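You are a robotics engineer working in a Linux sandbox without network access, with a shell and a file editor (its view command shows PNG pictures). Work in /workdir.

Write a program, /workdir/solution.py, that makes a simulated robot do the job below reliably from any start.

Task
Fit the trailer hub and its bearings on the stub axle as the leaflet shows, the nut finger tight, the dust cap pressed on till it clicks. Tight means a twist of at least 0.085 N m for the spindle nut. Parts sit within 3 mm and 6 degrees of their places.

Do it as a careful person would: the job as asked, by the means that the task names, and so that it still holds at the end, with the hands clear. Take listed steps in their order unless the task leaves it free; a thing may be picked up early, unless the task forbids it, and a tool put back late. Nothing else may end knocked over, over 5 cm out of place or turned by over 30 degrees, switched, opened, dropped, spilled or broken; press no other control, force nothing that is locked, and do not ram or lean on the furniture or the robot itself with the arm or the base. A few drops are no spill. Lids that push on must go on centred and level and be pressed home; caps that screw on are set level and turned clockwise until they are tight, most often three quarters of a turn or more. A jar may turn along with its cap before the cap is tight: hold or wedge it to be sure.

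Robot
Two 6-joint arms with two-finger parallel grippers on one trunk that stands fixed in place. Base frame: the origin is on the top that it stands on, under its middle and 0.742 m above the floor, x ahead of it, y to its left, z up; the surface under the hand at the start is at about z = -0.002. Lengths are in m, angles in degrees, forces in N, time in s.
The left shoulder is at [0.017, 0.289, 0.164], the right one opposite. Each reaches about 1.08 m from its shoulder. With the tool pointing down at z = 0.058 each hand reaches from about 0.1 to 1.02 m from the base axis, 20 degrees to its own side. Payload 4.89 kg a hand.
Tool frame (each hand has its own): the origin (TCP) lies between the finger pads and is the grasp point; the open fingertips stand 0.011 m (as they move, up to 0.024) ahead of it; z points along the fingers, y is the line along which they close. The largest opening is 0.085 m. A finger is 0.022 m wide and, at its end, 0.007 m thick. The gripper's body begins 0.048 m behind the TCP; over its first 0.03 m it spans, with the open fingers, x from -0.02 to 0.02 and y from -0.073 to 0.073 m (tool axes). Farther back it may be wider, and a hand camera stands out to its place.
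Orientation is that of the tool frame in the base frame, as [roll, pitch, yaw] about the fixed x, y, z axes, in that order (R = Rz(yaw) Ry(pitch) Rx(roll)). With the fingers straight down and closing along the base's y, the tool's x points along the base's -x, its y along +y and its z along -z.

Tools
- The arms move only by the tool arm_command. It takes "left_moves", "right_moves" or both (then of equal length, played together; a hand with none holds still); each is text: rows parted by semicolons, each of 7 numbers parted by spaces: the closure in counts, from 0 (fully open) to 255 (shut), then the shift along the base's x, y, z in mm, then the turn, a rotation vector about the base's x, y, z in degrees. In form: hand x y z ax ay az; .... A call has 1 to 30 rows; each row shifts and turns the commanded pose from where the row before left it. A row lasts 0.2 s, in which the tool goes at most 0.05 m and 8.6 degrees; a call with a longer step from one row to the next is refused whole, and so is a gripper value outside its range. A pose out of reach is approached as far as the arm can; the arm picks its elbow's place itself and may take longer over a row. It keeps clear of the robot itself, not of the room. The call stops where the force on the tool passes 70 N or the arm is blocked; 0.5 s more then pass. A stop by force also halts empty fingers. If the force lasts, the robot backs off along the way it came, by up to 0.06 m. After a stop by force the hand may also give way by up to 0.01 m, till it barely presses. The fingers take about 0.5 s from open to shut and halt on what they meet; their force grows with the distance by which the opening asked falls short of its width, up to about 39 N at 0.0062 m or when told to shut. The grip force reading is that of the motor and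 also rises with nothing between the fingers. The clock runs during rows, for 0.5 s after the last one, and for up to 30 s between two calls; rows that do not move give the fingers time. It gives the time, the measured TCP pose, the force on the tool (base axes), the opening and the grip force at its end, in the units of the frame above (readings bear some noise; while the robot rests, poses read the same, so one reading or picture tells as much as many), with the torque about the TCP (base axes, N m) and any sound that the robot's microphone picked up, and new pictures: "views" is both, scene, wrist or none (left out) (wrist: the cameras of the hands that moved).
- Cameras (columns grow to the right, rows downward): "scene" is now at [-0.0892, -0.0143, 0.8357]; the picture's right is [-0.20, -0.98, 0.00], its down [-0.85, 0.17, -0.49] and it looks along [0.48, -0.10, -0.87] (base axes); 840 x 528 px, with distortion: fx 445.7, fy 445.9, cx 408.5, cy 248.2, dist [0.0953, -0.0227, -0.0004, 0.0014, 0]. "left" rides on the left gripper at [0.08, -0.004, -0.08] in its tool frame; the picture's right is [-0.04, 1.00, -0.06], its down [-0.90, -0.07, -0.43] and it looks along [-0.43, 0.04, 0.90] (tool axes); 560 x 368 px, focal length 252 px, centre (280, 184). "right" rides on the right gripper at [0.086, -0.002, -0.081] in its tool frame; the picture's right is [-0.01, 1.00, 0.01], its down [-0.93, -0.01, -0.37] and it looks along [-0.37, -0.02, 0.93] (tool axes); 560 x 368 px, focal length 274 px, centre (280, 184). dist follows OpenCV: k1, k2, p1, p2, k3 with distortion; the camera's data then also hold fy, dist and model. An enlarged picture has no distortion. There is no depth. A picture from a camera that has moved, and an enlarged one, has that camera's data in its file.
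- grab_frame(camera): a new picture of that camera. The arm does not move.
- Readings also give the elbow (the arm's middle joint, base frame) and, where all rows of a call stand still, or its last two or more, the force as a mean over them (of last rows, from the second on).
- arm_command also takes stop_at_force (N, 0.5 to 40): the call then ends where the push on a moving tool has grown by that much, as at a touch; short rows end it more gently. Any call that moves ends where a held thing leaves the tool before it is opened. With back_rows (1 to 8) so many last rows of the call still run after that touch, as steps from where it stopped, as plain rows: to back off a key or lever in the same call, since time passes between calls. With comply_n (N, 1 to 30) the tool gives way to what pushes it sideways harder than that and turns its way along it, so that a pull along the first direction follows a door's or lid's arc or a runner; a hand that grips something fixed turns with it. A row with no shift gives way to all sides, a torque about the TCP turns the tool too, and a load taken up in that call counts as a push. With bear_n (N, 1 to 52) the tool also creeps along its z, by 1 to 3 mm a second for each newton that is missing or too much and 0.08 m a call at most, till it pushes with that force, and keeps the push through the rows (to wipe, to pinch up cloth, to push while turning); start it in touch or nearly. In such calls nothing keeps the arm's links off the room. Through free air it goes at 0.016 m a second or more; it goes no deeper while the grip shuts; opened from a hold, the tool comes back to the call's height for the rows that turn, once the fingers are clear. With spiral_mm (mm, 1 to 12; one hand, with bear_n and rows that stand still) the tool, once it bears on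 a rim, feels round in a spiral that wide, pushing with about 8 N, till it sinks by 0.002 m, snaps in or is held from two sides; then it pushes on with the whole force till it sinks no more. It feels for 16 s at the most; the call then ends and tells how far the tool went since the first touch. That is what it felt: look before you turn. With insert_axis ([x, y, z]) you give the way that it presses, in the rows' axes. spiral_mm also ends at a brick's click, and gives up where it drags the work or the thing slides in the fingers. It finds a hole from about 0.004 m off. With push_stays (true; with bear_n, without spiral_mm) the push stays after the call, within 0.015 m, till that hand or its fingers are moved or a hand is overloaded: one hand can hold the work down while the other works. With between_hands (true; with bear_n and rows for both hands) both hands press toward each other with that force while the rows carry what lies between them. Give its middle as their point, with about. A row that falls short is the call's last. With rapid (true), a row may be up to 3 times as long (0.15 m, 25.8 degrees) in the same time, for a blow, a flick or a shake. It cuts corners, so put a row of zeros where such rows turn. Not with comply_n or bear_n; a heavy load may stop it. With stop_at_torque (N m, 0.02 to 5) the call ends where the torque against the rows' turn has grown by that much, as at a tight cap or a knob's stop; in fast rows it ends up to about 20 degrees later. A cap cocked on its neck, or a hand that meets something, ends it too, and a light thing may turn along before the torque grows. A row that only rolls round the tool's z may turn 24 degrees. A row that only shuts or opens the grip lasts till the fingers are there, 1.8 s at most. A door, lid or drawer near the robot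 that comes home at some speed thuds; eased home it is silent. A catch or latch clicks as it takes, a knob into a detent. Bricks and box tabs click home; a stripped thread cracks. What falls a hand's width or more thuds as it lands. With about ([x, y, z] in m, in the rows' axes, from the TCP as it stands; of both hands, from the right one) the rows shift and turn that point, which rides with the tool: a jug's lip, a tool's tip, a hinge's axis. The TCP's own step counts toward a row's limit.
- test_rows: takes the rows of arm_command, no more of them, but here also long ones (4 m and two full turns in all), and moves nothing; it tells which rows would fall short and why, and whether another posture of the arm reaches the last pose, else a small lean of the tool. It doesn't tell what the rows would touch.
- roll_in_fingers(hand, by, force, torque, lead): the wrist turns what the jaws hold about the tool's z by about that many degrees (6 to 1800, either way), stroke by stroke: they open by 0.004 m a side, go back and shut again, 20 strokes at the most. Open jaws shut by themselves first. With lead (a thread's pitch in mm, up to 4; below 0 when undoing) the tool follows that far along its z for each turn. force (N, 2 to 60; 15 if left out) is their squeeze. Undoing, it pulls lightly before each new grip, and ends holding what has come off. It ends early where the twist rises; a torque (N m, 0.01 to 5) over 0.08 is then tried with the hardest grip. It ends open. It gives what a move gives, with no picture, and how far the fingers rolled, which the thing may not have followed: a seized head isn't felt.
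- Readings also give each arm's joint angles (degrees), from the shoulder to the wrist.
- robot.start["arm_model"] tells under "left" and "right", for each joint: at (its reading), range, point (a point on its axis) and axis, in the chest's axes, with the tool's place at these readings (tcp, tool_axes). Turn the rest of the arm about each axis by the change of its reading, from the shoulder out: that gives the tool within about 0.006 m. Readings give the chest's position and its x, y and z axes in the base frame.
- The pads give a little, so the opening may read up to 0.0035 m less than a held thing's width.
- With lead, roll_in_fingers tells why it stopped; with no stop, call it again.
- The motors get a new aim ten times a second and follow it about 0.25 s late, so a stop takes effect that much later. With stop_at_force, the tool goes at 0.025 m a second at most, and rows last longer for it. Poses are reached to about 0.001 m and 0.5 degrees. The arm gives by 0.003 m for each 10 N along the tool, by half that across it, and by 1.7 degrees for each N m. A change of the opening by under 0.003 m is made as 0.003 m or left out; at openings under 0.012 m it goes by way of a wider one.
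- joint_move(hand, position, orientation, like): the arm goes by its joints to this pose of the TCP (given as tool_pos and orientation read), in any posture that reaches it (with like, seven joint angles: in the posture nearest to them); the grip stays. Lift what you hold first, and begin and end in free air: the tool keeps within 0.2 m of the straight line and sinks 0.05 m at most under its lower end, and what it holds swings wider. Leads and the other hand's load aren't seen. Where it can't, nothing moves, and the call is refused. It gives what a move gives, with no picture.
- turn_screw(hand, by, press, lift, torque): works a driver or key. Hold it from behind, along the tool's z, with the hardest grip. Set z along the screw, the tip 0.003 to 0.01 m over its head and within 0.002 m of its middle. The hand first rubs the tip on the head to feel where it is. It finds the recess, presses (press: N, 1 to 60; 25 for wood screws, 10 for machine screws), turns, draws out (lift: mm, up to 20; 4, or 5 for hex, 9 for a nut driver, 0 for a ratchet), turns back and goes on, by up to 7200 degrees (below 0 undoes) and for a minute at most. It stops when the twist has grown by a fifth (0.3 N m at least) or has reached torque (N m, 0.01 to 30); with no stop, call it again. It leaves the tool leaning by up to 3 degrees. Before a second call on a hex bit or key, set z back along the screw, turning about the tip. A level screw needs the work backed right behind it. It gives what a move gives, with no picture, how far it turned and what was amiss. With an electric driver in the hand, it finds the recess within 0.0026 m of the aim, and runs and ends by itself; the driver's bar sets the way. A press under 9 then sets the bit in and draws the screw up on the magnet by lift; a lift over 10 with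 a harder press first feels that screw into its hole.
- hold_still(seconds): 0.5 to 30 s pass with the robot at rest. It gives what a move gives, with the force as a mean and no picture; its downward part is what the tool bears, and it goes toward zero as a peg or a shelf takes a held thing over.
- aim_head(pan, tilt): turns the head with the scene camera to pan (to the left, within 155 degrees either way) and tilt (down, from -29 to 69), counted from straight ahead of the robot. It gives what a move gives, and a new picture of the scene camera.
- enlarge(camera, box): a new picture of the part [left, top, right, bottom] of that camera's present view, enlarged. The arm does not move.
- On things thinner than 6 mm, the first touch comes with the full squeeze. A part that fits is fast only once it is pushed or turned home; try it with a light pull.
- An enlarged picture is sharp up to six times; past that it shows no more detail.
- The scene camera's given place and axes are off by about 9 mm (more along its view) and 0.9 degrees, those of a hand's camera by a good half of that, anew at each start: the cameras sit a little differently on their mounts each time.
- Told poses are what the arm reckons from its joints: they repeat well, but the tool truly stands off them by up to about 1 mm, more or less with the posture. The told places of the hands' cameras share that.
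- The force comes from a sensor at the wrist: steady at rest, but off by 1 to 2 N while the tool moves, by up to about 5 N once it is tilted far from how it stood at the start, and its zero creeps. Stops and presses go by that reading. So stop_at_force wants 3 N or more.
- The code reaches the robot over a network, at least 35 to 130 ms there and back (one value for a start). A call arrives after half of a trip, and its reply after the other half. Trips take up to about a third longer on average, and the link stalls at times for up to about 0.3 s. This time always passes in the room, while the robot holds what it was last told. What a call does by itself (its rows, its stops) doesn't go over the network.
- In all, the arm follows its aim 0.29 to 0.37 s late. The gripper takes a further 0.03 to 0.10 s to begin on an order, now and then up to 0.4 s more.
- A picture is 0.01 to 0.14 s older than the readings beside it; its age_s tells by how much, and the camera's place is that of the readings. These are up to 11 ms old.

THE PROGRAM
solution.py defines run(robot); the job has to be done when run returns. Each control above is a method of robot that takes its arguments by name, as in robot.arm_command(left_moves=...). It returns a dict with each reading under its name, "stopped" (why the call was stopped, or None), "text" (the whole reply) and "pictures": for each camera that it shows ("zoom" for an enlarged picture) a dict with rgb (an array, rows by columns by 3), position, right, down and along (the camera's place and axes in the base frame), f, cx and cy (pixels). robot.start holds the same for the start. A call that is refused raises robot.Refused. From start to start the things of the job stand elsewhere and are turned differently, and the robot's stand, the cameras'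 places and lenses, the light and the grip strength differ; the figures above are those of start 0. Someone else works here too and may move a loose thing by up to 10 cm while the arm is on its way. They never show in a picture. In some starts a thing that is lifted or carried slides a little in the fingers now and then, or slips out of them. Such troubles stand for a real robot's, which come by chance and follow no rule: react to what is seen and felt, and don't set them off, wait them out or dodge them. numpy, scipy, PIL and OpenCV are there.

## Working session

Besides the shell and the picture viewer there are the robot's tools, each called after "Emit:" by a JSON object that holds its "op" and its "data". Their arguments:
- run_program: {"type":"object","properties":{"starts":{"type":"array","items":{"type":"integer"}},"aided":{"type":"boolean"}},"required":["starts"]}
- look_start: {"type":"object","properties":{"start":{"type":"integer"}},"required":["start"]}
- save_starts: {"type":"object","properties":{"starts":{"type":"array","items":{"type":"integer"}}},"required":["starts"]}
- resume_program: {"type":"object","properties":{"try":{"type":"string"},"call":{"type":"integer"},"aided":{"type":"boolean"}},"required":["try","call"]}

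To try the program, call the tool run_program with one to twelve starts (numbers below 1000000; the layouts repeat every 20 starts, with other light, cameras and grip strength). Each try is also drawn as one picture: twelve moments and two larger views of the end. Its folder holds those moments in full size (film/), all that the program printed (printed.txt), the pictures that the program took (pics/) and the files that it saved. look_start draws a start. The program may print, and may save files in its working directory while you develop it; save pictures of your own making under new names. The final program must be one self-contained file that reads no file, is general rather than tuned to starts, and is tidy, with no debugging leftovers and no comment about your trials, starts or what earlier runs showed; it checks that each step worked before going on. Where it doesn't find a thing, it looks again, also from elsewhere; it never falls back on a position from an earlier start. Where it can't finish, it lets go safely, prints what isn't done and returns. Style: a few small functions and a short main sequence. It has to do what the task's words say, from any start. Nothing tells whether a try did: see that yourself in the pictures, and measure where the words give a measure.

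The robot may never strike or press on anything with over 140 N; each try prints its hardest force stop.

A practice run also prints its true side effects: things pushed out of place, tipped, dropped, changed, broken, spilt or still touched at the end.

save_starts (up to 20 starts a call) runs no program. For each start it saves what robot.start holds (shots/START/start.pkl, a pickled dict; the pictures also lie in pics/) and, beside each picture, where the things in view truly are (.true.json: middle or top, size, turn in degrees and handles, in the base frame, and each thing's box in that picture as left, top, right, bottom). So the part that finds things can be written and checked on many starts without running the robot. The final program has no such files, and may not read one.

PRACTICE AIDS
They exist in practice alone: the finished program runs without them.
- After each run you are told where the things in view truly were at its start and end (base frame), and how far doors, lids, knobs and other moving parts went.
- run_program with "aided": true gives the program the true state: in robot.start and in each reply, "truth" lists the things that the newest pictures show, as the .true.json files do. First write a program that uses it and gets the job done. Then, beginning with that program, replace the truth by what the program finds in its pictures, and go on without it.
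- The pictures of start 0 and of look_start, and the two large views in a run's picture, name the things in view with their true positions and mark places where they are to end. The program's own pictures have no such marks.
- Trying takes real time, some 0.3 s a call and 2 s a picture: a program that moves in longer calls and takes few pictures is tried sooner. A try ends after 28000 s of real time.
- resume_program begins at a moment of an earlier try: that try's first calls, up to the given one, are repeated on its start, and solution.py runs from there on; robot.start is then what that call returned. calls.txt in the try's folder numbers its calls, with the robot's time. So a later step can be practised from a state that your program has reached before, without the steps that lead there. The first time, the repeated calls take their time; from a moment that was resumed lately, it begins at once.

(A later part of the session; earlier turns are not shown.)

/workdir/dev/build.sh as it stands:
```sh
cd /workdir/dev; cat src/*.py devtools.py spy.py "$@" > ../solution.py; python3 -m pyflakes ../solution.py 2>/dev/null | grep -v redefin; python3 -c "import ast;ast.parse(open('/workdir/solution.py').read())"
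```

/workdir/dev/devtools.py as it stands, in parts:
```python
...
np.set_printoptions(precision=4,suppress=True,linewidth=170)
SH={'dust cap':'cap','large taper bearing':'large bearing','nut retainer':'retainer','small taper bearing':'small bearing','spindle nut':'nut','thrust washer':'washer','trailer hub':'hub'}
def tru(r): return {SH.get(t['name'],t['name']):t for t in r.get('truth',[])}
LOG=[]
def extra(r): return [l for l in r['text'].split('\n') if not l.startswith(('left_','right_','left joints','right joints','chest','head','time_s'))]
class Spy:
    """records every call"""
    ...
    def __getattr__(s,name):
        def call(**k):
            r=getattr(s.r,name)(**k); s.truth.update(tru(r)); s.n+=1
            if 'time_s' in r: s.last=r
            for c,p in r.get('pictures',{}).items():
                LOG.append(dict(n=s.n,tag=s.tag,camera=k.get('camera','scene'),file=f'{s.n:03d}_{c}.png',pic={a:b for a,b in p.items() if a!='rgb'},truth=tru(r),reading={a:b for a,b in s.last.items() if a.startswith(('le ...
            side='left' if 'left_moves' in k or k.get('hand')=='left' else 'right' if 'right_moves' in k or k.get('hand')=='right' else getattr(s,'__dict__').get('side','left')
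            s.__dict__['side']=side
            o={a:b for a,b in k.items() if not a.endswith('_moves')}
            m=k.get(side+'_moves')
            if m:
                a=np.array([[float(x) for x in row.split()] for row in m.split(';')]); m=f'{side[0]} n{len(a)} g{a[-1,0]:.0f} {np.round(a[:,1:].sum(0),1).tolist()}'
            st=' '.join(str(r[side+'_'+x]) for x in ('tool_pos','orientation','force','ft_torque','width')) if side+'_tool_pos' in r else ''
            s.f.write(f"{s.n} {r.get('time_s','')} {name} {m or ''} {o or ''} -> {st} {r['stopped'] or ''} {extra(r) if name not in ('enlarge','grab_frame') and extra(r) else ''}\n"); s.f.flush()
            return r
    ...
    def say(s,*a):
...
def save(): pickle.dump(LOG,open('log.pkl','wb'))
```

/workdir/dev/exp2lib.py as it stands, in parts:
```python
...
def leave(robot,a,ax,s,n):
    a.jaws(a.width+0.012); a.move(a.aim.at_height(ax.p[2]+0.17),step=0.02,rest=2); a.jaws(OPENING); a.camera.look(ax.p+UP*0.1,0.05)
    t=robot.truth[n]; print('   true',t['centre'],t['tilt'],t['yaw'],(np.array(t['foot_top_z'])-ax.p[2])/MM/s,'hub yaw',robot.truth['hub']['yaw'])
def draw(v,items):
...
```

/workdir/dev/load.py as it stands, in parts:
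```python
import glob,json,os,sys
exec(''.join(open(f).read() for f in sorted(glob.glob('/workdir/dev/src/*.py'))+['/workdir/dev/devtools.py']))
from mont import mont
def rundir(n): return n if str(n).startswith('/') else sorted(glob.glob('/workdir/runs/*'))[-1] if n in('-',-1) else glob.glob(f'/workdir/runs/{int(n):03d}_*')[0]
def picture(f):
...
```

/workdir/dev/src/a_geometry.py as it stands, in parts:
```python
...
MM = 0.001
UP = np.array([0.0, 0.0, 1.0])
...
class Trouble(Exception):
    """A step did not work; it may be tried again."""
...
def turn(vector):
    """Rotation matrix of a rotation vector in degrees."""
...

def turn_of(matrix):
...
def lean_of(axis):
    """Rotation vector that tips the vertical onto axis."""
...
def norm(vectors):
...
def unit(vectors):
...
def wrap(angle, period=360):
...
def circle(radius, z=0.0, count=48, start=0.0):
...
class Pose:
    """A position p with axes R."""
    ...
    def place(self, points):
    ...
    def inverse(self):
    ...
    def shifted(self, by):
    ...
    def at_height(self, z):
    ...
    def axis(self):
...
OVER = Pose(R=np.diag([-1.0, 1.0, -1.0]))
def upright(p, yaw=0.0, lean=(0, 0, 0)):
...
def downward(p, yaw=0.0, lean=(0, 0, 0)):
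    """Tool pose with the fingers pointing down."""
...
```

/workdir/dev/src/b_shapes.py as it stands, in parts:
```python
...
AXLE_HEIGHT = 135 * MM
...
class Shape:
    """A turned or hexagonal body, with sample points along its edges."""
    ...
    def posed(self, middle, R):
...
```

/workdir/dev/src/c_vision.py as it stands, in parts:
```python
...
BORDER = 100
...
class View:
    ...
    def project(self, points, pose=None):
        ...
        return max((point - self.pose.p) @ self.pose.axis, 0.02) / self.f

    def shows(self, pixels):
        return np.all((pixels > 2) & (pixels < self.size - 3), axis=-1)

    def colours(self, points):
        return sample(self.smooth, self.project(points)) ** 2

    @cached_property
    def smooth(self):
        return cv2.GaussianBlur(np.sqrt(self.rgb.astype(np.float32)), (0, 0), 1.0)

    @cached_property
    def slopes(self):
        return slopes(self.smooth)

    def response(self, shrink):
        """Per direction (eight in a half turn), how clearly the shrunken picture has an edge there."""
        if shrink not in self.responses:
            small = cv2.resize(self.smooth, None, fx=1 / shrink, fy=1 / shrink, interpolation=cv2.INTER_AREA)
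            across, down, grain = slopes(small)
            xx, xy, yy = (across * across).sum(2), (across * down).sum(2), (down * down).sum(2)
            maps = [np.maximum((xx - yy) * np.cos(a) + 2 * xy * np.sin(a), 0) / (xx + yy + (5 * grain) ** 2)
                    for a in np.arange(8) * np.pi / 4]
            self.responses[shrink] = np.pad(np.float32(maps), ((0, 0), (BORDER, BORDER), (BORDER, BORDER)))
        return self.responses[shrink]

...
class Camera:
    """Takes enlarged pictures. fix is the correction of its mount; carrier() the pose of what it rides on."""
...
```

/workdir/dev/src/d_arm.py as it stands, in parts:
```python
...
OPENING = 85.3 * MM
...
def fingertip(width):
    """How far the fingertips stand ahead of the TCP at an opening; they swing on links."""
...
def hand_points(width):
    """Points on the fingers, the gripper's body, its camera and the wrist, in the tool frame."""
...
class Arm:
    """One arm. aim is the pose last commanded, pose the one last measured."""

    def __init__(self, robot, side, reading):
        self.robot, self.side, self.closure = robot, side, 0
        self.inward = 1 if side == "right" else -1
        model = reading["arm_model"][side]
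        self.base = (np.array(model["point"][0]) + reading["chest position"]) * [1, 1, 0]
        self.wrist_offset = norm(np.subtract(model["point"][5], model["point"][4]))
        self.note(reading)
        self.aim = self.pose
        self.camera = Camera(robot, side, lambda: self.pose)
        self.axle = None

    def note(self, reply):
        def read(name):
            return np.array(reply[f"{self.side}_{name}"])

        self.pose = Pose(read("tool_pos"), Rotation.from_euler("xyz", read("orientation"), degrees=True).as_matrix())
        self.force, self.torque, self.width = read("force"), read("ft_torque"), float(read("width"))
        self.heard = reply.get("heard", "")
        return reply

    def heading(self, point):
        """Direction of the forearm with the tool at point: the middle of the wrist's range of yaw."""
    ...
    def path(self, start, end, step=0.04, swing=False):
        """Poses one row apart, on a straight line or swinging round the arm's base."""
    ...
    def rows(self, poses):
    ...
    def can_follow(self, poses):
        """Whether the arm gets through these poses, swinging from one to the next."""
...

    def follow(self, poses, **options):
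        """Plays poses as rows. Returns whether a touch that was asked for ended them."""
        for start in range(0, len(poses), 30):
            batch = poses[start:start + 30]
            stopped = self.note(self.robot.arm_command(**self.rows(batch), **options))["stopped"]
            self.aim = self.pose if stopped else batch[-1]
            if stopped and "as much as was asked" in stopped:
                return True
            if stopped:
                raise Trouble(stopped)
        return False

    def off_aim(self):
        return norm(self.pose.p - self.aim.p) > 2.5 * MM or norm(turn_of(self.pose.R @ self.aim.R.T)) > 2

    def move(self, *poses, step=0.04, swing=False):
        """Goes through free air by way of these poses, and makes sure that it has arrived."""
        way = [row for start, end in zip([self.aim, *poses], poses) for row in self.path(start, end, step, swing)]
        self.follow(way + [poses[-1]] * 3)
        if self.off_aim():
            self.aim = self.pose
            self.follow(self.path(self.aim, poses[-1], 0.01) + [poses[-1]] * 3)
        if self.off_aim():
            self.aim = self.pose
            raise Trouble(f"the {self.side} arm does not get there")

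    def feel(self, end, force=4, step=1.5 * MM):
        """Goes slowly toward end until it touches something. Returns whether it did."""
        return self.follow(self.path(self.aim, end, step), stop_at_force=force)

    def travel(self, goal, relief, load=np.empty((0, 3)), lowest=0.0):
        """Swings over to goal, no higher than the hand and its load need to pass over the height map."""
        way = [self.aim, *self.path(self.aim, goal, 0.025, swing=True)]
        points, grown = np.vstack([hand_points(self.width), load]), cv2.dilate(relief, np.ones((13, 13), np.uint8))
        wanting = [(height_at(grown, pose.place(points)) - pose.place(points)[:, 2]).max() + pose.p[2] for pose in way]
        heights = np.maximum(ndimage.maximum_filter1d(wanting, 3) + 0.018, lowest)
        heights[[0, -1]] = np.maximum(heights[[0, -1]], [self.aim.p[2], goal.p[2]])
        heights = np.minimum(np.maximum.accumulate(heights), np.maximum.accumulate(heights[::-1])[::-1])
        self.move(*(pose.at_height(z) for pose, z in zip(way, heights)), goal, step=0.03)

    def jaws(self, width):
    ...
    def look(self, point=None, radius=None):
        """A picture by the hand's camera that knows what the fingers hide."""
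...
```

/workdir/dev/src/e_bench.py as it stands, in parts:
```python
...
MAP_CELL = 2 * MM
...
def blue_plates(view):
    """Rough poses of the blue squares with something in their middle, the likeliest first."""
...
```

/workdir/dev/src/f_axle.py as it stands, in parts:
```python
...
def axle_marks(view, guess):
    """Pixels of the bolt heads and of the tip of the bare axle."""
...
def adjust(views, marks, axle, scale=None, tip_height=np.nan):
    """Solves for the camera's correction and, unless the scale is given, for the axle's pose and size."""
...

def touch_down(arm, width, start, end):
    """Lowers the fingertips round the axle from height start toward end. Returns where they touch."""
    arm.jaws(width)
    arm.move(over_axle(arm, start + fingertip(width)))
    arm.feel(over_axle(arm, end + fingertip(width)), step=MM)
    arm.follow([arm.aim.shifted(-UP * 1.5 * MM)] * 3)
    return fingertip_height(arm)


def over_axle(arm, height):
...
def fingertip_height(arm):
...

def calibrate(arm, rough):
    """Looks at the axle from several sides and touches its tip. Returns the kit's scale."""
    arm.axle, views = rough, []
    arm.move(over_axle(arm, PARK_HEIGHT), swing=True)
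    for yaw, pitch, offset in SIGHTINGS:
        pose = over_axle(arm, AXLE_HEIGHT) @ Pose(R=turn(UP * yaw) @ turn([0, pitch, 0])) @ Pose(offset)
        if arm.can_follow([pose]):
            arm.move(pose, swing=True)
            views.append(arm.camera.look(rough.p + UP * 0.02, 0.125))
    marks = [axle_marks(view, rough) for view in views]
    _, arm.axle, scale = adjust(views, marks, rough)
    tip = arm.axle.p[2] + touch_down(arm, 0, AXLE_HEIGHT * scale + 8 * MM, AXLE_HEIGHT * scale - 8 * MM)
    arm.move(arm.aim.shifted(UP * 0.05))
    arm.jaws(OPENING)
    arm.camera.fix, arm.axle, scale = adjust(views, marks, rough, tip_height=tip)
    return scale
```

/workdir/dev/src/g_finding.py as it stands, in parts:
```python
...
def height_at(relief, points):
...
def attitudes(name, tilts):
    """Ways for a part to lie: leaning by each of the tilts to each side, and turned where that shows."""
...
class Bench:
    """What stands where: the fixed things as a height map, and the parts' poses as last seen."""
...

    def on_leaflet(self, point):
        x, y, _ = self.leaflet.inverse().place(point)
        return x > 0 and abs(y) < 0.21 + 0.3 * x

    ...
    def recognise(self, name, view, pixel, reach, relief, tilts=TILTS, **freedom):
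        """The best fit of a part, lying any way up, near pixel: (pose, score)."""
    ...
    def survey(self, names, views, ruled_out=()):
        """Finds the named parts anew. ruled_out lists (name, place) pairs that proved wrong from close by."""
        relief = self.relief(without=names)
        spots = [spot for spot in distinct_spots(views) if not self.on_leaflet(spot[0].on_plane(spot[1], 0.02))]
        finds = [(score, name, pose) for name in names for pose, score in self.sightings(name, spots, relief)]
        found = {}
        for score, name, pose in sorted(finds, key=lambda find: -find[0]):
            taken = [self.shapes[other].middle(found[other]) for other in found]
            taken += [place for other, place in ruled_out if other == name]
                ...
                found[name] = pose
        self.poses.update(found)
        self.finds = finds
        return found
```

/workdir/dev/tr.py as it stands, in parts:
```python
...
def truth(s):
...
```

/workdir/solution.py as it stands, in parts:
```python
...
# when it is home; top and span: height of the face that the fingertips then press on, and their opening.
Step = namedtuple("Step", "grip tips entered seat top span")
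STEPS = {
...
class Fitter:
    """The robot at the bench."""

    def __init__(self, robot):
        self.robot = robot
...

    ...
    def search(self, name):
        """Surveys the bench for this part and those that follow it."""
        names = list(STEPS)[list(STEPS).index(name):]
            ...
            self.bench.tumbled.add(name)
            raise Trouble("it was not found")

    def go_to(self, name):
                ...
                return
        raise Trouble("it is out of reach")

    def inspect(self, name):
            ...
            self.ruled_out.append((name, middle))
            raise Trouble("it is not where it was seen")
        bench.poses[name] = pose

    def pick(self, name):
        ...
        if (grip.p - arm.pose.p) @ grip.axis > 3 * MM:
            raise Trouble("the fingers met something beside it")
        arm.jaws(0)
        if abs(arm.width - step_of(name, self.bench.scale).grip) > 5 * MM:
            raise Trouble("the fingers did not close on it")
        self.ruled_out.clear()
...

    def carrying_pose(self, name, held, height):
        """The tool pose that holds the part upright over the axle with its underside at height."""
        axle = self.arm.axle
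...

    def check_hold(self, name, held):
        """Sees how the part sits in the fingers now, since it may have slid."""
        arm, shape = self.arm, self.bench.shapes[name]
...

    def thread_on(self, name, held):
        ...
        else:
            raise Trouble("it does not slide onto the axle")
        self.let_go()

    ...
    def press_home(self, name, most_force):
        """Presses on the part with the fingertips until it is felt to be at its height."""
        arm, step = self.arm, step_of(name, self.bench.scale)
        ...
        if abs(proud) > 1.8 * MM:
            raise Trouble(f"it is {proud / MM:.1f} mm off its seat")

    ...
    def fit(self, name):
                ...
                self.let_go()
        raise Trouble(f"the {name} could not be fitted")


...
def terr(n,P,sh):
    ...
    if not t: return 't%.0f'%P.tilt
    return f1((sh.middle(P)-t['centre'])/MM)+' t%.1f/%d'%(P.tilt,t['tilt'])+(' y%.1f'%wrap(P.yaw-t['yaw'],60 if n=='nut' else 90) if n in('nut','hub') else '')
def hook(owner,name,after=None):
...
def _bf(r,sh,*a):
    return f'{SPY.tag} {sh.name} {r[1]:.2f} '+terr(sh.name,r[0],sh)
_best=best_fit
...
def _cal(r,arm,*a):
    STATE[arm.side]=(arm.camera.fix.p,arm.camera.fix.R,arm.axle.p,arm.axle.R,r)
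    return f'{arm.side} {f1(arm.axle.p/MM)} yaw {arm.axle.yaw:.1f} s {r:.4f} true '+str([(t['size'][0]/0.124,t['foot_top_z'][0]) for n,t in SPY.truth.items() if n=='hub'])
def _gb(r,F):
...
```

```bash
cd /workdir/dev; cp -r src old/src2
python3 - <<'E'
import re
def sub(f,a,b):
    s=open(f).read(); assert s.count(a)==1,(f,a,s.count(a)); open(f,'w').write(s.replace(a,b))
f='src/c_vision.py'
sub(f,'''            maps = [np.maximum((xx - yy) * np.cos(a) + 2 * xy * np.sin(a), 0) / (xx + yy + (5 * grain) ** 2)
                    for a in np.arange(8) * np.pi / 4]
            self.responses[shrink] = np.pad(np.float32(maps), ((0, 0), (BORDER, BORDER), (BORDER, BORDER)))''',
'''            maps = [np.uint8(255 * np.maximum((xx - yy) * cos + 2 * xy * sin, 0) / (xx + yy + (5 * grain) ** 2))
                    for cos, sin, _ in circle(1, count=8).tolist()]
            self.responses[shrink] = np.pad(maps, ((0, 0), (BORDER, BORDER), (BORDER, BORDER)))''')
sub(f,'''    @cached_property
    def slopes(self):
        return slopes(self.smooth)

''','''    @cached_property
    def slopes(self):
        return slopes(self.smooth)

''')
f='src/d_arm.py'
s=open(f).read()
a=s.index('    def follow('); b=s.index('    def travel(')
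s=s[:a]+'''    def follow(self, poses, **options):
        """Plays poses as rows. Returns whether a touch that was asked for ended them."""
        for start in range(0, len(poses), 30):
            batch = poses[start:start + 30]
            stopped = self.note(self.robot.arm_command(**self.rows(batch), **options))["stopped"]
            self.aim = self.pose if stopped else batch[-1]
            if stopped and "as much as was asked" in stopped:
                return True
            if stopped and "left the tool" in stopped and not self.held:
                return False
            if stopped:
                raise Trouble(stopped)
        return False

    def error(self, goal):
        return max(norm(self.pose.p - goal.p), norm(turn_of(self.pose.R @ goal.R.T)) * MM)

    def move(self, *poses, step=0.04, swing=False, within=2 * MM):
        """Goes through free air by way of these poses, and makes sure that it has arrived."""
        goal = poses[-1]
        way = [row for start, end in zip([self.aim, *poses], poses) for row in self.path(start, end, step, swing)]
        for _ in range(3):
            self.follow(way + [goal] * 3)
            self.aim = self.pose
            if self.error(goal) < within:
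                return
            way = self.path(self.aim, goal, 0.01)
        if self.error(goal) > 3 * MM:
            raise Trouble(f"the {self.side} arm does not get there")

    def feel(self, end, force=4, step=1.5 * MM):
        """Goes slowly toward end until it touches something. Returns whether it did."""
        way = unit(end.p - self.aim.p)
        touched = self.follow(self.path(self.aim, end, step), stop_at_force=force)
        if touched:
            self.aim = end.shifted(way * ((self.pose.p - end.p) @ way))
        return touched

'''+s[b:]
s=s.replace('''        self.heard = reply.get("heard", "")
''','''        self.clicked |= "heard: snap" in reply["text"]
''').replace('''        self.robot, self.side, self.closure = robot, side, 0
''','''        self.robot, self.side, self.closure = robot, side, 0
        self.held, self.axle, self.clicked = None, None, False
''').replace('''        self.axle = None
''','').replace('''    """One arm. aim is the pose last commanded, pose the one last measured."""''','''    """One arm. aim is the pose last commanded, pose the one last measured, held that of its load in the tool frame."""''')
open(f,'w').write(s)
E
cat > src/h_job.py <<'E'
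# ---------------------------------------------------------------- choosing grips

# In the leaflet's order, in mm at nominal size. grip: width across the fingers; tips: how far above its
# underside the fingertips go; entered: height of its underside once it is well on; seat: that height
# when it is home; top and span: height of the face that the fingertips then press on, and their opening.
Step = namedtuple("Step", "grip tips entered seat top span")
STEPS = {
    "large bearing": Step(46, 2.5, 70, 45, 61, 0),
    "hub": Step(56, 25, 51, 46, 102, 38),
    "small bearing": Step(40.5, 3, 108, 91, 107, 23),
    "washer": Step(37, 1, 124, 107, 111, 23),
    "nut": Step(27, 2.5, 124, 111.5, 124.5, 22),
    "retainer": Step(36, 2, 119, 116, 127, 26),
    "cap": Step(52, 12, 104, 94, 140.5, 0),
}
FINGER_GAP = 11 * MM
HOVER = 0.06
TOPPLED = 45


def step_of(shape):
    return Step(*np.multiply(STEPS[shape.name], MM * shape.scale))


def backed(pose, distance=HOVER):
    return pose.shifted(-pose.axis * distance)


def pitched(pose, angle):
    """The tool pose turned about the line along which the fingers close; a positive angle lifts the camera."""
    return pose @ Pose(R=turn([0, angle, 0]))


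def grips(shape, pose):
    """The tool poses in which the fingers close across a part that lies the right way up."""
    step = step_of(shape)
    yaws = {"nut": range(30, 360, 60), "hub": range(0, 360, 90)}.get(shape.name, range(0, 360, 15))
    return [pose @ downward(UP * (step.tips + fingertip(step.grip)), yaw) for yaw in yaws]


def righting_grips(shape, pose):
    """Slanting grips on a toppled part, from which pitching the hand rolls it toward upright."""
    middle = shape.middle(pose)
    corner = [*middle[:2], max(pose.place(shape.points)[:, 2].min() + 2 * MM, middle[2] - 15 * MM)]
    yaws = range(0, 360, 30) if pose.tilt > 150 else [np.degrees(np.arctan2(-pose.axis[1], -pose.axis[0]))]
    return [pitched(downward(corner, yaw), pitch) @ Pose([pitch / 3 * MM, 0, -fingertip(step_of(shape).grip)])
            for yaw in yaws for pitch in ([-30] if pose.tilt > 120 else [-25, -10, 0])]


def by_room(choices, relief, width):
    """Sorts (cost, arm, tool pose) choices, adding a cost for how closely the height map crowds the hand."""
    margins = [cv2.dilate(relief, cv2.getStructuringElement(cv2.MORPH_ELLIPSE, (k, k))) for k in (1, 3, 5, 9, 13)]
    hand = hand_points(width)

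    def total(choice):
        cost, arm, tool = choice
        points = np.vstack([tool.place(hand), backed(tool).place(hand)])
        crowding = sum(np.clip(height_at(margin, points) - points[:, 2] - MM, 0, 5 * MM).max() for margin in margins)
        return cost + crowding / MM + abs(wrap((tool @ OVER).yaw - arm.heading(tool.p))) / 60

    return [choice[1:] for choice in sorted(choices, key=total)]


# ---------------------------------------------------------------- work on the axle

def carrying_pose(arm, shape, height):
    """The tool pose that holds the part upright over the axle with its underside at height."""
    yaw = (over_axle(arm, height) @ arm.held).yaw
    if shape.name == "hub":
        yaw += wrap(arm.axle.yaw - yaw, 90)
    return upright(arm.axle.place(UP * height), yaw) @ arm.held.inverse()


def check_hold(arm, shape):
    """Sees how the part sits in the fingers now, since it may have slid."""
    middle = shape.middle(arm.held)
    view = arm.look(arm.pose.place(middle), shape.radius + 0.012)
    guesses = [arm.pose @ shape.posed(middle + UP * sunk * MM, turn([0, swung, 0]) @ arm.held.R)
               for sunk in (0, 5, 10) for swung in range(-16, 17, 8)]
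    pose, score = best_fit(shape, guesses, [view], 0.008)
    if score > 0.2:
        arm.held = arm.pose.inverse() @ pose


def slide_on(arm, shape):
    """Lowers the part over the axle, twisting it to and fro where it catches. Returns whether it is well on."""
    step = step_of(shape)
    arm.move(carrying_pose(arm, shape, AXLE_HEIGHT * shape.scale + 5 * MM), within=0.5 * MM)
    for _ in range(3):
        depth = (arm.aim @ arm.held).p[2] - arm.axle.p[2] - step.seat
        arm.feel(arm.aim.shifted(-UP * (depth + 2 * MM)), force=5)
        if (arm.pose @ arm.held).p[2] - arm.axle.p[2] < step.entered:
            return True
        pressed = Pose(arm.pose.p - UP * 2.5 * MM, arm.aim.R) @ arm.held
        arm.follow([pressed @ Pose(R=turn(UP * yaw)) @ arm.held.inverse() for yaw in (0, 8, 16, 8, 0, -8, -16, -8, 0, 0)])
    return False


def thread_on(arm, shape, relief):
    """Carries the held part to the axle, slides it on and lets go."""
    for _ in range(3):
        above = carrying_pose(arm, shape, AXLE_HEIGHT * shape.scale + 0.018)
        arm.travel(above, relief, arm.held.place(shape.points[::5]))
        check_hold(arm, shape)
        if slide_on(arm, shape):
            return let_go(arm)
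    raise Trouble("it does not slide onto the axle")


def let_go(arm):
    arm.held = None
    arm.jaws(arm.width + FINGER_GAP)
    arm.move(arm.aim.at_height(max(arm.aim.p[2], 0.19)), step=0.015)


def touch_top(arm, shape):
    """Lowers the fingertips onto the part on the axle. Returns how far it stands above its seat."""
    step = step_of(shape)
    start = AXLE_HEIGHT * shape.scale + shape.height + 3 * MM
    return touch_down(arm, step.span, start, step.top - 5 * MM, step=2.5 * MM) - step.top


def press_home(arm, shape, most_force):
    """Presses on the part with the fingertips until it is felt to be at its height."""
    proud = touch_top(arm, shape)
    while (proud > 0.5 * MM or shape.name == "cap" and not arm.clicked) and arm.force[2] < most_force and proud > -3 * MM:
        arm.follow([arm.aim.shifted(arm.force * [0.05 * MM, 0.05 * MM, 0] - UP * 2.5 * MM)] * 3)
        proud = fingertip_height(arm) - step_of(shape).top
    arm.move(arm.aim.at_height(0.21), step=0.015)
    if abs(proud) > 2 * MM:
        raise Trouble(f"it is {proud / MM:.1f} mm off its seat")


def resists_twist(arm):
    """Grips the nut and turns the hand a little. Returns whether the nut holds against more than finger torque."""
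    slack, width, tight = arm.torque[2], arm.width, False
    arm.jaws(0)
    for _ in range(8):
        arm.follow([arm.aim @ Pose(R=turn(UP * 1.5))] * 3)
        tight = arm.torque[2] - slack > 2 * NUT_TORQUE
        if tight:
            break
    arm.jaws(width)
    return tight


NUT_TORQUE = 0.12
NUT_PITCH = 1.5


def run_nut_down(arm, shape):
    """Turns the nut clockwise between the fingers until it is tight."""
    step = step_of(shape)
    for _ in range(6):
        proud = touch_top(arm, shape)
        if proud < -3 * MM:
            raise Trouble("it is not on the axle")
        arm.move(arm.aim.shifted(UP * 5 * MM))
        arm.jaws(step.grip + 0.015)
        arm.move(over_axle(arm, step.top + proud - 9 * MM + fingertip(step.grip)), step=0.005, within=0.5 * MM)
        reply = arm.note(arm.robot.roll_in_fingers(hand=arm.side, by=1080, force=15, torque=NUT_TORQUE, lead=NUT_PITCH))
        arm.aim, arm.closure = arm.pose, round(255 * (1 - arm.width / OPENING))
        tight = reply["stopped"] and resists_twist(arm)
        arm.move(arm.aim.shifted(UP * 0.035))
        if tight:
            return
    raise Trouble("it does not come tight")


def seen_on_seat(arm, shape):
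    """The pose of the part as the hand's camera sees it on its seat; None if it is not seen there."""
    seat = arm.axle.shifted(UP * step_of(shape).seat)
    arm.move(over_axle(arm, 0.19))
    arm.jaws(OPENING)
    view = arm.look(shape.middle(seat), shape.radius + 0.016)
    pose, score = best_fit(shape, [Pose(seat.p, R) for R in attitudes(shape.name, [0])], [view], 3 * MM)
    return pose if score > 0.3 and norm(pose.p - seat.p) < 3 * MM and pose.tilt < 4 else None


def line_up_hub(arm, shape):
    """Turns the seated hub until its studs are seen over the corners of the plate."""
    for _ in range(3):
        pose = seen_on_seat(arm, shape)
        if not pose:
            raise Trouble("it is not seen on its seat")
        askew = wrap(arm.axle.yaw - pose.yaw, 90)
        if abs(askew) < 2:
            return
        grip = min(grips(shape, pose), key=lambda tool: norm(turn_of(tool.R @ arm.aim.R.T)))
        arm.jaws(step_of(shape).grip + FINGER_GAP)
        arm.move(backed(grip, 0.08))
        arm.feel(grip, step=3 * MM)
        arm.jaws(0)
        arm.follow(arm.path(arm.aim, arm.aim @ Pose(R=turn(-UP * askew))))
        let_go(arm)
    raise Trouble("its studs do not line up")


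def make_fast(arm, shape):
    """Brings a part that has been slid on all the way home, and checks that it is."""
    if shape.name == "nut":
        run_nut_down(arm, shape)
    if shape.name != "large bearing":
        press_home(arm, shape, 56 if shape.name in ("small bearing", "cap") else 15)
    elif not seen_on_seat(arm, shape):
        raise Trouble("it is not seen on its seat")
    if shape.name == "hub":
        line_up_hub(arm, shape)
    if shape.name == "cap" and not arm.clicked:
        raise Trouble("it did not click")


def is_on_axle(arm, shape):
    """Whether a part that the hand had over the axle has stayed on it."""
    if norm((arm.pose.p - arm.axle.p)[:2]) > 0.03:
        return False
    if shape.name == "large bearing":
        return bool(seen_on_seat(arm, shape))
    proud = touch_top(arm, shape)
    arm.move(arm.aim.at_height(0.21), step=0.015)
    return proud > -1.2 * MM


# ---------------------------------------------------------------- the job

HEAD_AIMS = [(5, 64), (-25, 55), (30, 55)]
TILES = [np.array([x, y, 0]) for x in (0.05, 0.3, 0.56) for y in (-0.28, 0.07, 0.42)]


class Fitter:
    """The robot at the bench."""

    def __init__(self, robot):
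        self.robot = robot
        self.arms = [Arm(robot, side, robot.start) for side in ("left", "right")]
        self.arm = self.arms[1]
        self.head = self.bench = None
        self.ruled_out, self.failed_grips = [], []

    def park(self, but=None):
        for arm in self.arms:
            if arm is not but:
                arm.park()

    def calibrate(self, axle):
        """Corrects all three cameras against the axle and maps the bench."""
        for arm in self.arms:
            scale = calibrate(arm, axle)
            arm.park()
            axle = arm.axle
        view = self.head.look(axle.p + UP * 0.05, 0.13)
        self.head.fix = adjust([view], [axle_marks(view, axle)], axle, scale)[0]
        self.bench = Bench(self.head.look(), axle, scale)

    def find_axle(self):
        for pan, tilt in HEAD_AIMS:
            self.park()
            self.robot.aim_head(pan=pan, tilt=tilt)
            self.head = Camera(self.robot, "scene")
            for plate in blue_plates(self.head.look())[:1]:
                try:
                    return self.calibrate(plate)
                except Trouble as trouble:
                    print(f"Looking again: {trouble}")
        raise Trouble("the stub axle was not found")

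    def search(self, name):
        """Surveys the bench for this part and those that follow it."""
        names = list(STEPS)[list(STEPS).index(name):]
        self.park()
        views = [self.head.look(point, 0.17) for point in TILES]
        if name not in self.bench.survey(names, views, self.ruled_out):
            self.bench.tumbled.add(name)
            raise Trouble("it was not found")

    def choose_grip(self, shape, arms):
        """The arm and the grip within its reach that leave the hand most room."""
        pose = self.bench.poses[shape.name]
        choices = [(20 * max(abs(norm(pose.p - arm.base) - 0.55) - 0.2, 0) + 2 * (arm is not self.arm)
                    + sum(8 * (tool.R[:, 1] @ failed.R[:, 1]) ** 8 for failed in self.failed_grips), arm, tool)
                   for arm in arms for tool in (grips if pose.tilt < TOPPLED else righting_grips)(shape, pose)]
        for arm, grip in by_room(choices, self.bench.relief(without=[shape.name]), step_of(shape).grip + FINGER_GAP):
            self.park(but=arm)
            if arm.can_follow([backed(grip).at_height(arm.aim.p[2]), backed(grip), grip]):
                return arm, grip
        raise Trouble("it is out of reach")

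    def inspect(self, shape):
        """Brings the better placed hand over the part and takes a close look at it."""
        bench, middle = self.bench, shape.middle(self.bench.poses[shape.name])
        self.arm, grip = self.choose_grip(shape, self.arms)
        self.arm.jaws(step_of(shape).grip + FINGER_GAP)
        self.arm.travel(downward(middle + UP * 0.078, (grip @ OVER).yaw), bench.relief(), lowest=0.25)
        view = self.arm.look(middle, shape.radius + 0.016)
        pose, score = bench.recognise(shape.name, view, view.project(middle), 0.015, bench.relief(without=[shape.name]))
        if score < 0.4:
            self.ruled_out.append((shape.name, middle))
            raise Trouble("it is not where it was seen")
        bench.poses[shape.name] = pose

    def pick(self, shape):
        """Finds the part and grips it."""
        if shape.name not in self.bench.poses:
            self.search(shape.name)
        self.inspect(shape)
        arm, grip = self.choose_grip(shape, [self.arm])
        self.failed_grips.append(grip)
        arm.travel(backed(grip), self.bench.relief())
        arm.feel(backed(grip, -10 * MM if shape.name == "washer" else 0), step=2.1 * MM)
        if (grip.p - arm.pose.p) @ grip.axis > 3 * MM:
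            raise Trouble("the fingers met something beside it")
        arm.jaws(0)
        if abs(arm.width - step_of(shape).grip) > 5 * MM:
            raise Trouble("the fingers did not close on it")
        arm.held = arm.pose.inverse() @ self.bench.poses.pop(shape.name)
        self.bench.tumbled.add(shape.name)
        self.ruled_out, self.failed_grips = [], []

    def set_down(self, shape):
        """Puts the held part on a free spot, rolling it toward upright if it is not."""
        arm, bench, relief = self.arm, self.bench, self.bench.relief()
        pitch, choices = 60 if (arm.pose @ arm.held).tilt > TOPPLED else 0, []
        for spot in bench.free_spots(shape.radius + 0.04):
            for yaw in (0, -40, 40):
                tool = pitched(downward(spot, arm.heading(spot) + yaw), pitch)
                lowest = (tool @ arm.held).place(shape.points)[:, 2].min()
                choices.append((5 * norm(spot - bench.axle.p), arm, tool.shifted(UP * (bench.z + 0.02 - lowest))))
        for _, tool in by_room(choices, relief, arm.width + FINGER_GAP)[:60]:
            if arm.can_follow([tool.at_height(0.2), tool.shifted(-UP * 0.02)]):
                arm.travel(tool, relief, arm.held.place(shape.points[::5]))
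                arm.feel(tool.shifted(-UP * 0.03))
                bench.poses[shape.name] = arm.pose @ arm.held
                return let_go(arm)
        raise Trouble("there is no free spot to put it on")

    def fetch(self, shape):
        """Gets the part into a hand, the right way up."""
        for _ in range(4):
            self.pick(shape)
            if (self.arm.pose @ self.arm.held).tilt < TOPPLED:
                return
            self.set_down(shape)
        raise Trouble("it does not stay upright")

    def free_hand(self, shape):
        """After a mishap: puts down what the hand still holds and lifts it clear."""
        self.bench.poses.pop(shape.name, None)
        if self.arm.held and self.arm.width > step_of(shape).grip - 5 * MM:
            self.set_down(shape)
        else:
            let_go(self.arm)

    def fit(self, name):
        """Gets one part home, going on from wherever a mishap leaves it."""
        shape = self.bench.shapes[name]
        for arm in self.arms:
            arm.clicked = False
        for attempt in range(8):
            try:
                if attempt:
                    self.free_hand(shape)
                if not (attempt and is_on_axle(self.arm, shape)):
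                    self.fetch(shape)
                    thread_on(self.arm, shape, self.bench.relief())
                make_fast(self.arm, shape)
                self.bench.poses[name] = self.bench.axle.shifted(UP * step_of(shape).seat)
                return
            except Trouble as trouble:
                print(f"The {name}: {trouble}")
        self.free_hand(shape)
        raise Trouble(f"the {name} could not be fitted")


def run(robot):
    fitter, to_do = Fitter(robot), list(STEPS)
    try:
        fitter.find_axle()
        for name in STEPS:
            fitter.fit(name)
            to_do.remove(name)
    except Trouble as trouble:
        print(f"Stopped, because {trouble}. Not fitted: {', '.join(to_do)}.")
E
python3 - <<'E'
def sub(f,a,b):
    s=open(f).read(); assert s.count(a)==1,(f,a,s.count(a)); open(f,'w').write(s.replace(a,b))
f='/workdir/dev/src/f_axle.py'
sub(f,'def touch_down(arm, width, start, end):','def touch_down(arm, width, start, end, step=MM):')
sub(f,'fingertip(width)), step=MM)','fingertip(width)), step=step)')
E
cat > sub.py <<'E'
import glob
def sub(a,b,files=None):
    hits=[f for f in (files or sorted(glob.glob('/workdir/dev/src/*.py'))) if a in open(f).read()]
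    assert len(hits)==1 and open(hits[0]).read().count(a)==1,(a,hits)
    s=open(hits[0]).read(); open(hits[0],'w').write(s.replace(a,b))
def between(a,b,new):
    hits=[f for f in sorted(glob.glob('/workdir/dev/src/*.py')) if a in open(f).read()]
    assert len(hits)==1,(a,hits)
    s=open(hits[0]).read(); i=s.index(a); j=s.index(b,i+len(a)) if b else len(s); open(hits[0],'w').write(s[:i]+new+s[j:])
E
cat > spy.py <<'E'
# development wrapper: logs calls, compares with truth when there is one
import traceback, resource, builtins
_run=run; SPY=None; BRIEF=[]
def print(*a):
    t=' '.join(map(str,a)); SPY.say('PRINT',t); builtins.print(t.replace('; the commanded pose is now the measured one','').replace('stopped in row','row')[:400])
def f1(v): return '['+' '.join('%.1f'%x for x in v)+']'
def terr(n,P,sh):
    t=SPY.truth.get(n)
    if not t: return 't%.0f'%P.tilt
    return f1((sh.middle(P)-t['centre'])/MM)+' t%.1f/%d'%(P.tilt,t['tilt'])+(' y%.1f'%wrap(P.yaw-t['yaw']-30*(n=='nut'),60 if n=='nut' else 90) if n in('nut','hub') else '')
def hook(owner,name,after=None,tag=True):
    g=globals(); f=g[name] if owner is None else getattr(owner,name)
    def w(*a,**k):
        old=SPY.tag
        if tag: SPY.tag=name+':'+','.join(x if isinstance(x,str) else x.name for x in a if isinstance(x,(str,Shape))); SPY.say('>',SPY.tag)
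        t=time.process_time()
        try: r=f(*a,**k)
        except Trouble as e:
            if not getattr(e,'said',0):
                e.said=1; n=SPY.tag.split(':')[-1]; T=SPY.truth.get(n); SPY.say('TROUBLE',SPY.tag,e,T and (T['centre'],T['tilt']))
            raise
        finally: SPY.tag=old
        if after: SPY.say('<',name,'cpu%.1f'%(time.process_time()-t),after(r,*a))
        return r
    if owner is None: g[name]=w
    else: setattr(owner,name,w)
STATE={}
_best=best_fit
def best_fit(sh,*a,**k):
    r=_best(sh,*a,**k)
    if not SPY.tag.startswith('survey'): SPY.say('fit',f'{SPY.tag} {sh.name} {r[1]:.2f} '+terr(sh.name,r[0],sh))
    else: r[0].score=r[1]
    return r
def _cal(r,arm,*a):
    STATE[arm.side]=(arm.camera.fix.p,arm.camera.fix.R,arm.axle.p,arm.axle.R,r)
    return f'{arm.side} {f1(arm.axle.p/MM)} yaw {arm.axle.yaw:.1f} s {r:.4f} true '+str([(round(t['size'][0]/0.124,3),t['foot_top_z'][0]) for n,t in SPY.truth.items() if n=='hub'])
def _gb(r,F,*a):
    STATE['scene']=(F.head.fix.p,F.head.fix.R,F.bench.axle.p,F.bench.axle.R,F.bench.scale); pickle.dump(STATE,open('cal.pkl','wb')); return f1(F.bench.leaflet.p/MM)
hook(None,'calibrate',_cal,False); hook(Fitter,'calibrate',_gb)
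hook(None,'touch_top',lambda r,arm,sh,*a:'%s %.1f'%(sh.name,r/MM),False)
hook(Bench,'survey',lambda r,B,*a:' | '.join(n[:3]+' %.2f '%P.score+terr(n,P,B.shapes[n]) for n,P in r.items()))
def _held(h): return 'held '+f1(h.p/MM)+f1(lean_of(-h.axis)[:2])
for n in [n for n,v in vars(Fitter).items() if callable(v) and n not in('__init__','calibrate','park','fetch','choose_grip','pick')]: hook(Fitter,n)
hook(Fitter,'pick',lambda r,F,*a:_held(F.arm.held)+' w%.1f'%(F.arm.width/MM/F.bench.scale))
hook(None,'check_hold',lambda r,arm,*a:_held(arm.held))
for n in 'slide_on thread_on press_home run_nut_down seen_on_seat line_up_hub is_on_axle resists_twist'.split(): hook(None,n,(lambda r,*a:str(bool(r))) if n in('slide_on','is_on_axle','resists_twist') else None)
def verdict():
    T=SPY.truth
    if 'scene' not in STATE or 'hub' not in T: return
    s=STATE['scene'][4]; ax=Pose(*STATE['scene'][2:4])
    out=[]
    for n,st in STEPS.items():
        if n not in T: continue
        d=(np.array(T[n]['centre'])-ax.p)/MM; d[2]-=st.seat*s+Shape(n,s).height/2/MM
        out.append('%s %.0f/%.0f/%d'%(n[:3],norm(d[:2]),d[2],T[n]['tilt']))
    SPY.say('END',' '.join(out),'yaw %.1f'%wrap(T['hub']['yaw']-ax.yaw,90))
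def run(robot):
    global SPY
    SPY=Spy(robot); t=time.time()
    try: _run(SPY); SPY.tag='end'; SPY.grab_frame(camera='scene'); verdict()
    except Exception: print(traceback.format_exc()[-390:]); SPY.say(traceback.format_exc())
    SPY.say('real %.0f s, %d MB'%(time.time()-t,resource.getrusage(0).ru_maxrss/1024)); save()
E
python3 - <<'E'
import sys; sys.path.insert(0,'/workdir/dev')
from sub import *
sub('''            r=getattr(s.r,name)(**k); s.truth''','''            t0=time.time(); r=getattr(s.r,name)(**k); t0=time.time()-t0; s.truth''',['/workdir/dev/devtools.py'])
sub('''{s.n} {r.get('time_s','')} {name}''','''{s.n} {r.get('time_s','')} ({t0:.1f}) {name}''',['/workdir/dev/devtools.py'])
sub("""'chest','head','time_s'))]""","""'chest','head ','time_s','stopped'))]""",['/workdir/dev/devtools.py'])
E
sh build.sh; python3 - <<'E'
import sys; sys.path.insert(0,'/workdir/dev')
from load import *
T=pitched(downward([0,0,0],0),30); print('cam',T.place([0.08,0,-0.08]),downward([0,0,0],0).place([0.08,0,-0.08]))
sh=Shape('retainer'); P=sh.posed(np.array([0.3,0,0.018]),turn([0,90,0]))
for g in righting_grips(sh,P):
    held=g.inverse()@P; print(sh.middle(held)/MM, (pitched(downward([0,0,0],0),60)@held).tilt, g.place(hand_points(0.036))[:,2].min())
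P=sh.posed(np.array([0.3,0,0.008]),turn([0,180,0]))
g=righting_grips(sh,P)[0]; held=g.inverse()@P; print(sh.middle(held)/MM, (pitched(downward([0,0,0],0),60)@held).tilt, g.place(hand_points(0.036))[:,2].min())
E
```

```text
cam [-0.0293  0.      0.1093] [-0.08  0.    0.08]
[1.9941 0.     9.5744] 5.000000000000001 0.0018730179686914684
[ 0.7286 -0.      8.3969] 20.000000000000004 0.0016686973045535354
[-0.    -0.     8.169] 29.999999999999996 0.002999999999999999
[ 9.55    0.     22.3896] 90.00000000000003 0.006599999999999998
```

```bash
cd /workdir/dev; python3 - <<'E'
from sub import *
sub('[:, 2].min() + 2 * MM, middle[2] - 15 * MM)]','[:, 2].min() + 3 * MM, middle[2] - 15 * MM)]')
sub('pitch / 3 * MM','pitch / 4 * MM')
sub('''    def on_leaflet(self, point):''','''    def free_spots(self, radius):
        """Points on the bare bench with nothing within radius of them."""
        size = int(2 * radius / MAP_CELL)
        grown = cv2.dilate(self.relief(), np.ones((size, size), np.uint8))
        spots = np.array([[x, y, self.z] for x in np.arange(0.15, 0.55, 0.04) for y in np.arange(-0.3, 0.34, 0.04)])
        return spots[height_at(grown, spots) < self.z + MM]

    def on_leaflet(self, point):''')
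sub('''        self.finds = finds
''','')
sub('''            to_do.remove(name)
''','''            to_do.remove(name)
        fitter.park()
''')
E
sh build.sh
cat > rep.py <<'E'
import sys,glob,re
# python3 rep.py RUN [pattern]
run=sys.argv[1]; run=sorted(glob.glob('/workdir/runs/*'))[-1].split('/')[-1][:3] if run=='-' else '%03d'%int(run)
pat=sys.argv[2] if len(sys.argv)>2 else r'TROUBLE|END|real|Error'
for d in sorted(glob.glob(f'/workdir/runs/{run}_*'),key=lambda d:int(d.split('start')[1])):
    out=[]; n=''
    for l in open(d+'/trace.txt'):
        if l[0].isdigit(): n=l.split()[0]
        elif re.search(pat,l): out.append(f'@{n} '+l[2:].strip().replace('; the commanded pose is now the measured one','')[:230])
    print(d.split('start')[1]+':',(' ' if len(sys.argv)>3 else '\n   ').join(out))
E
```

```text
(no output)
```

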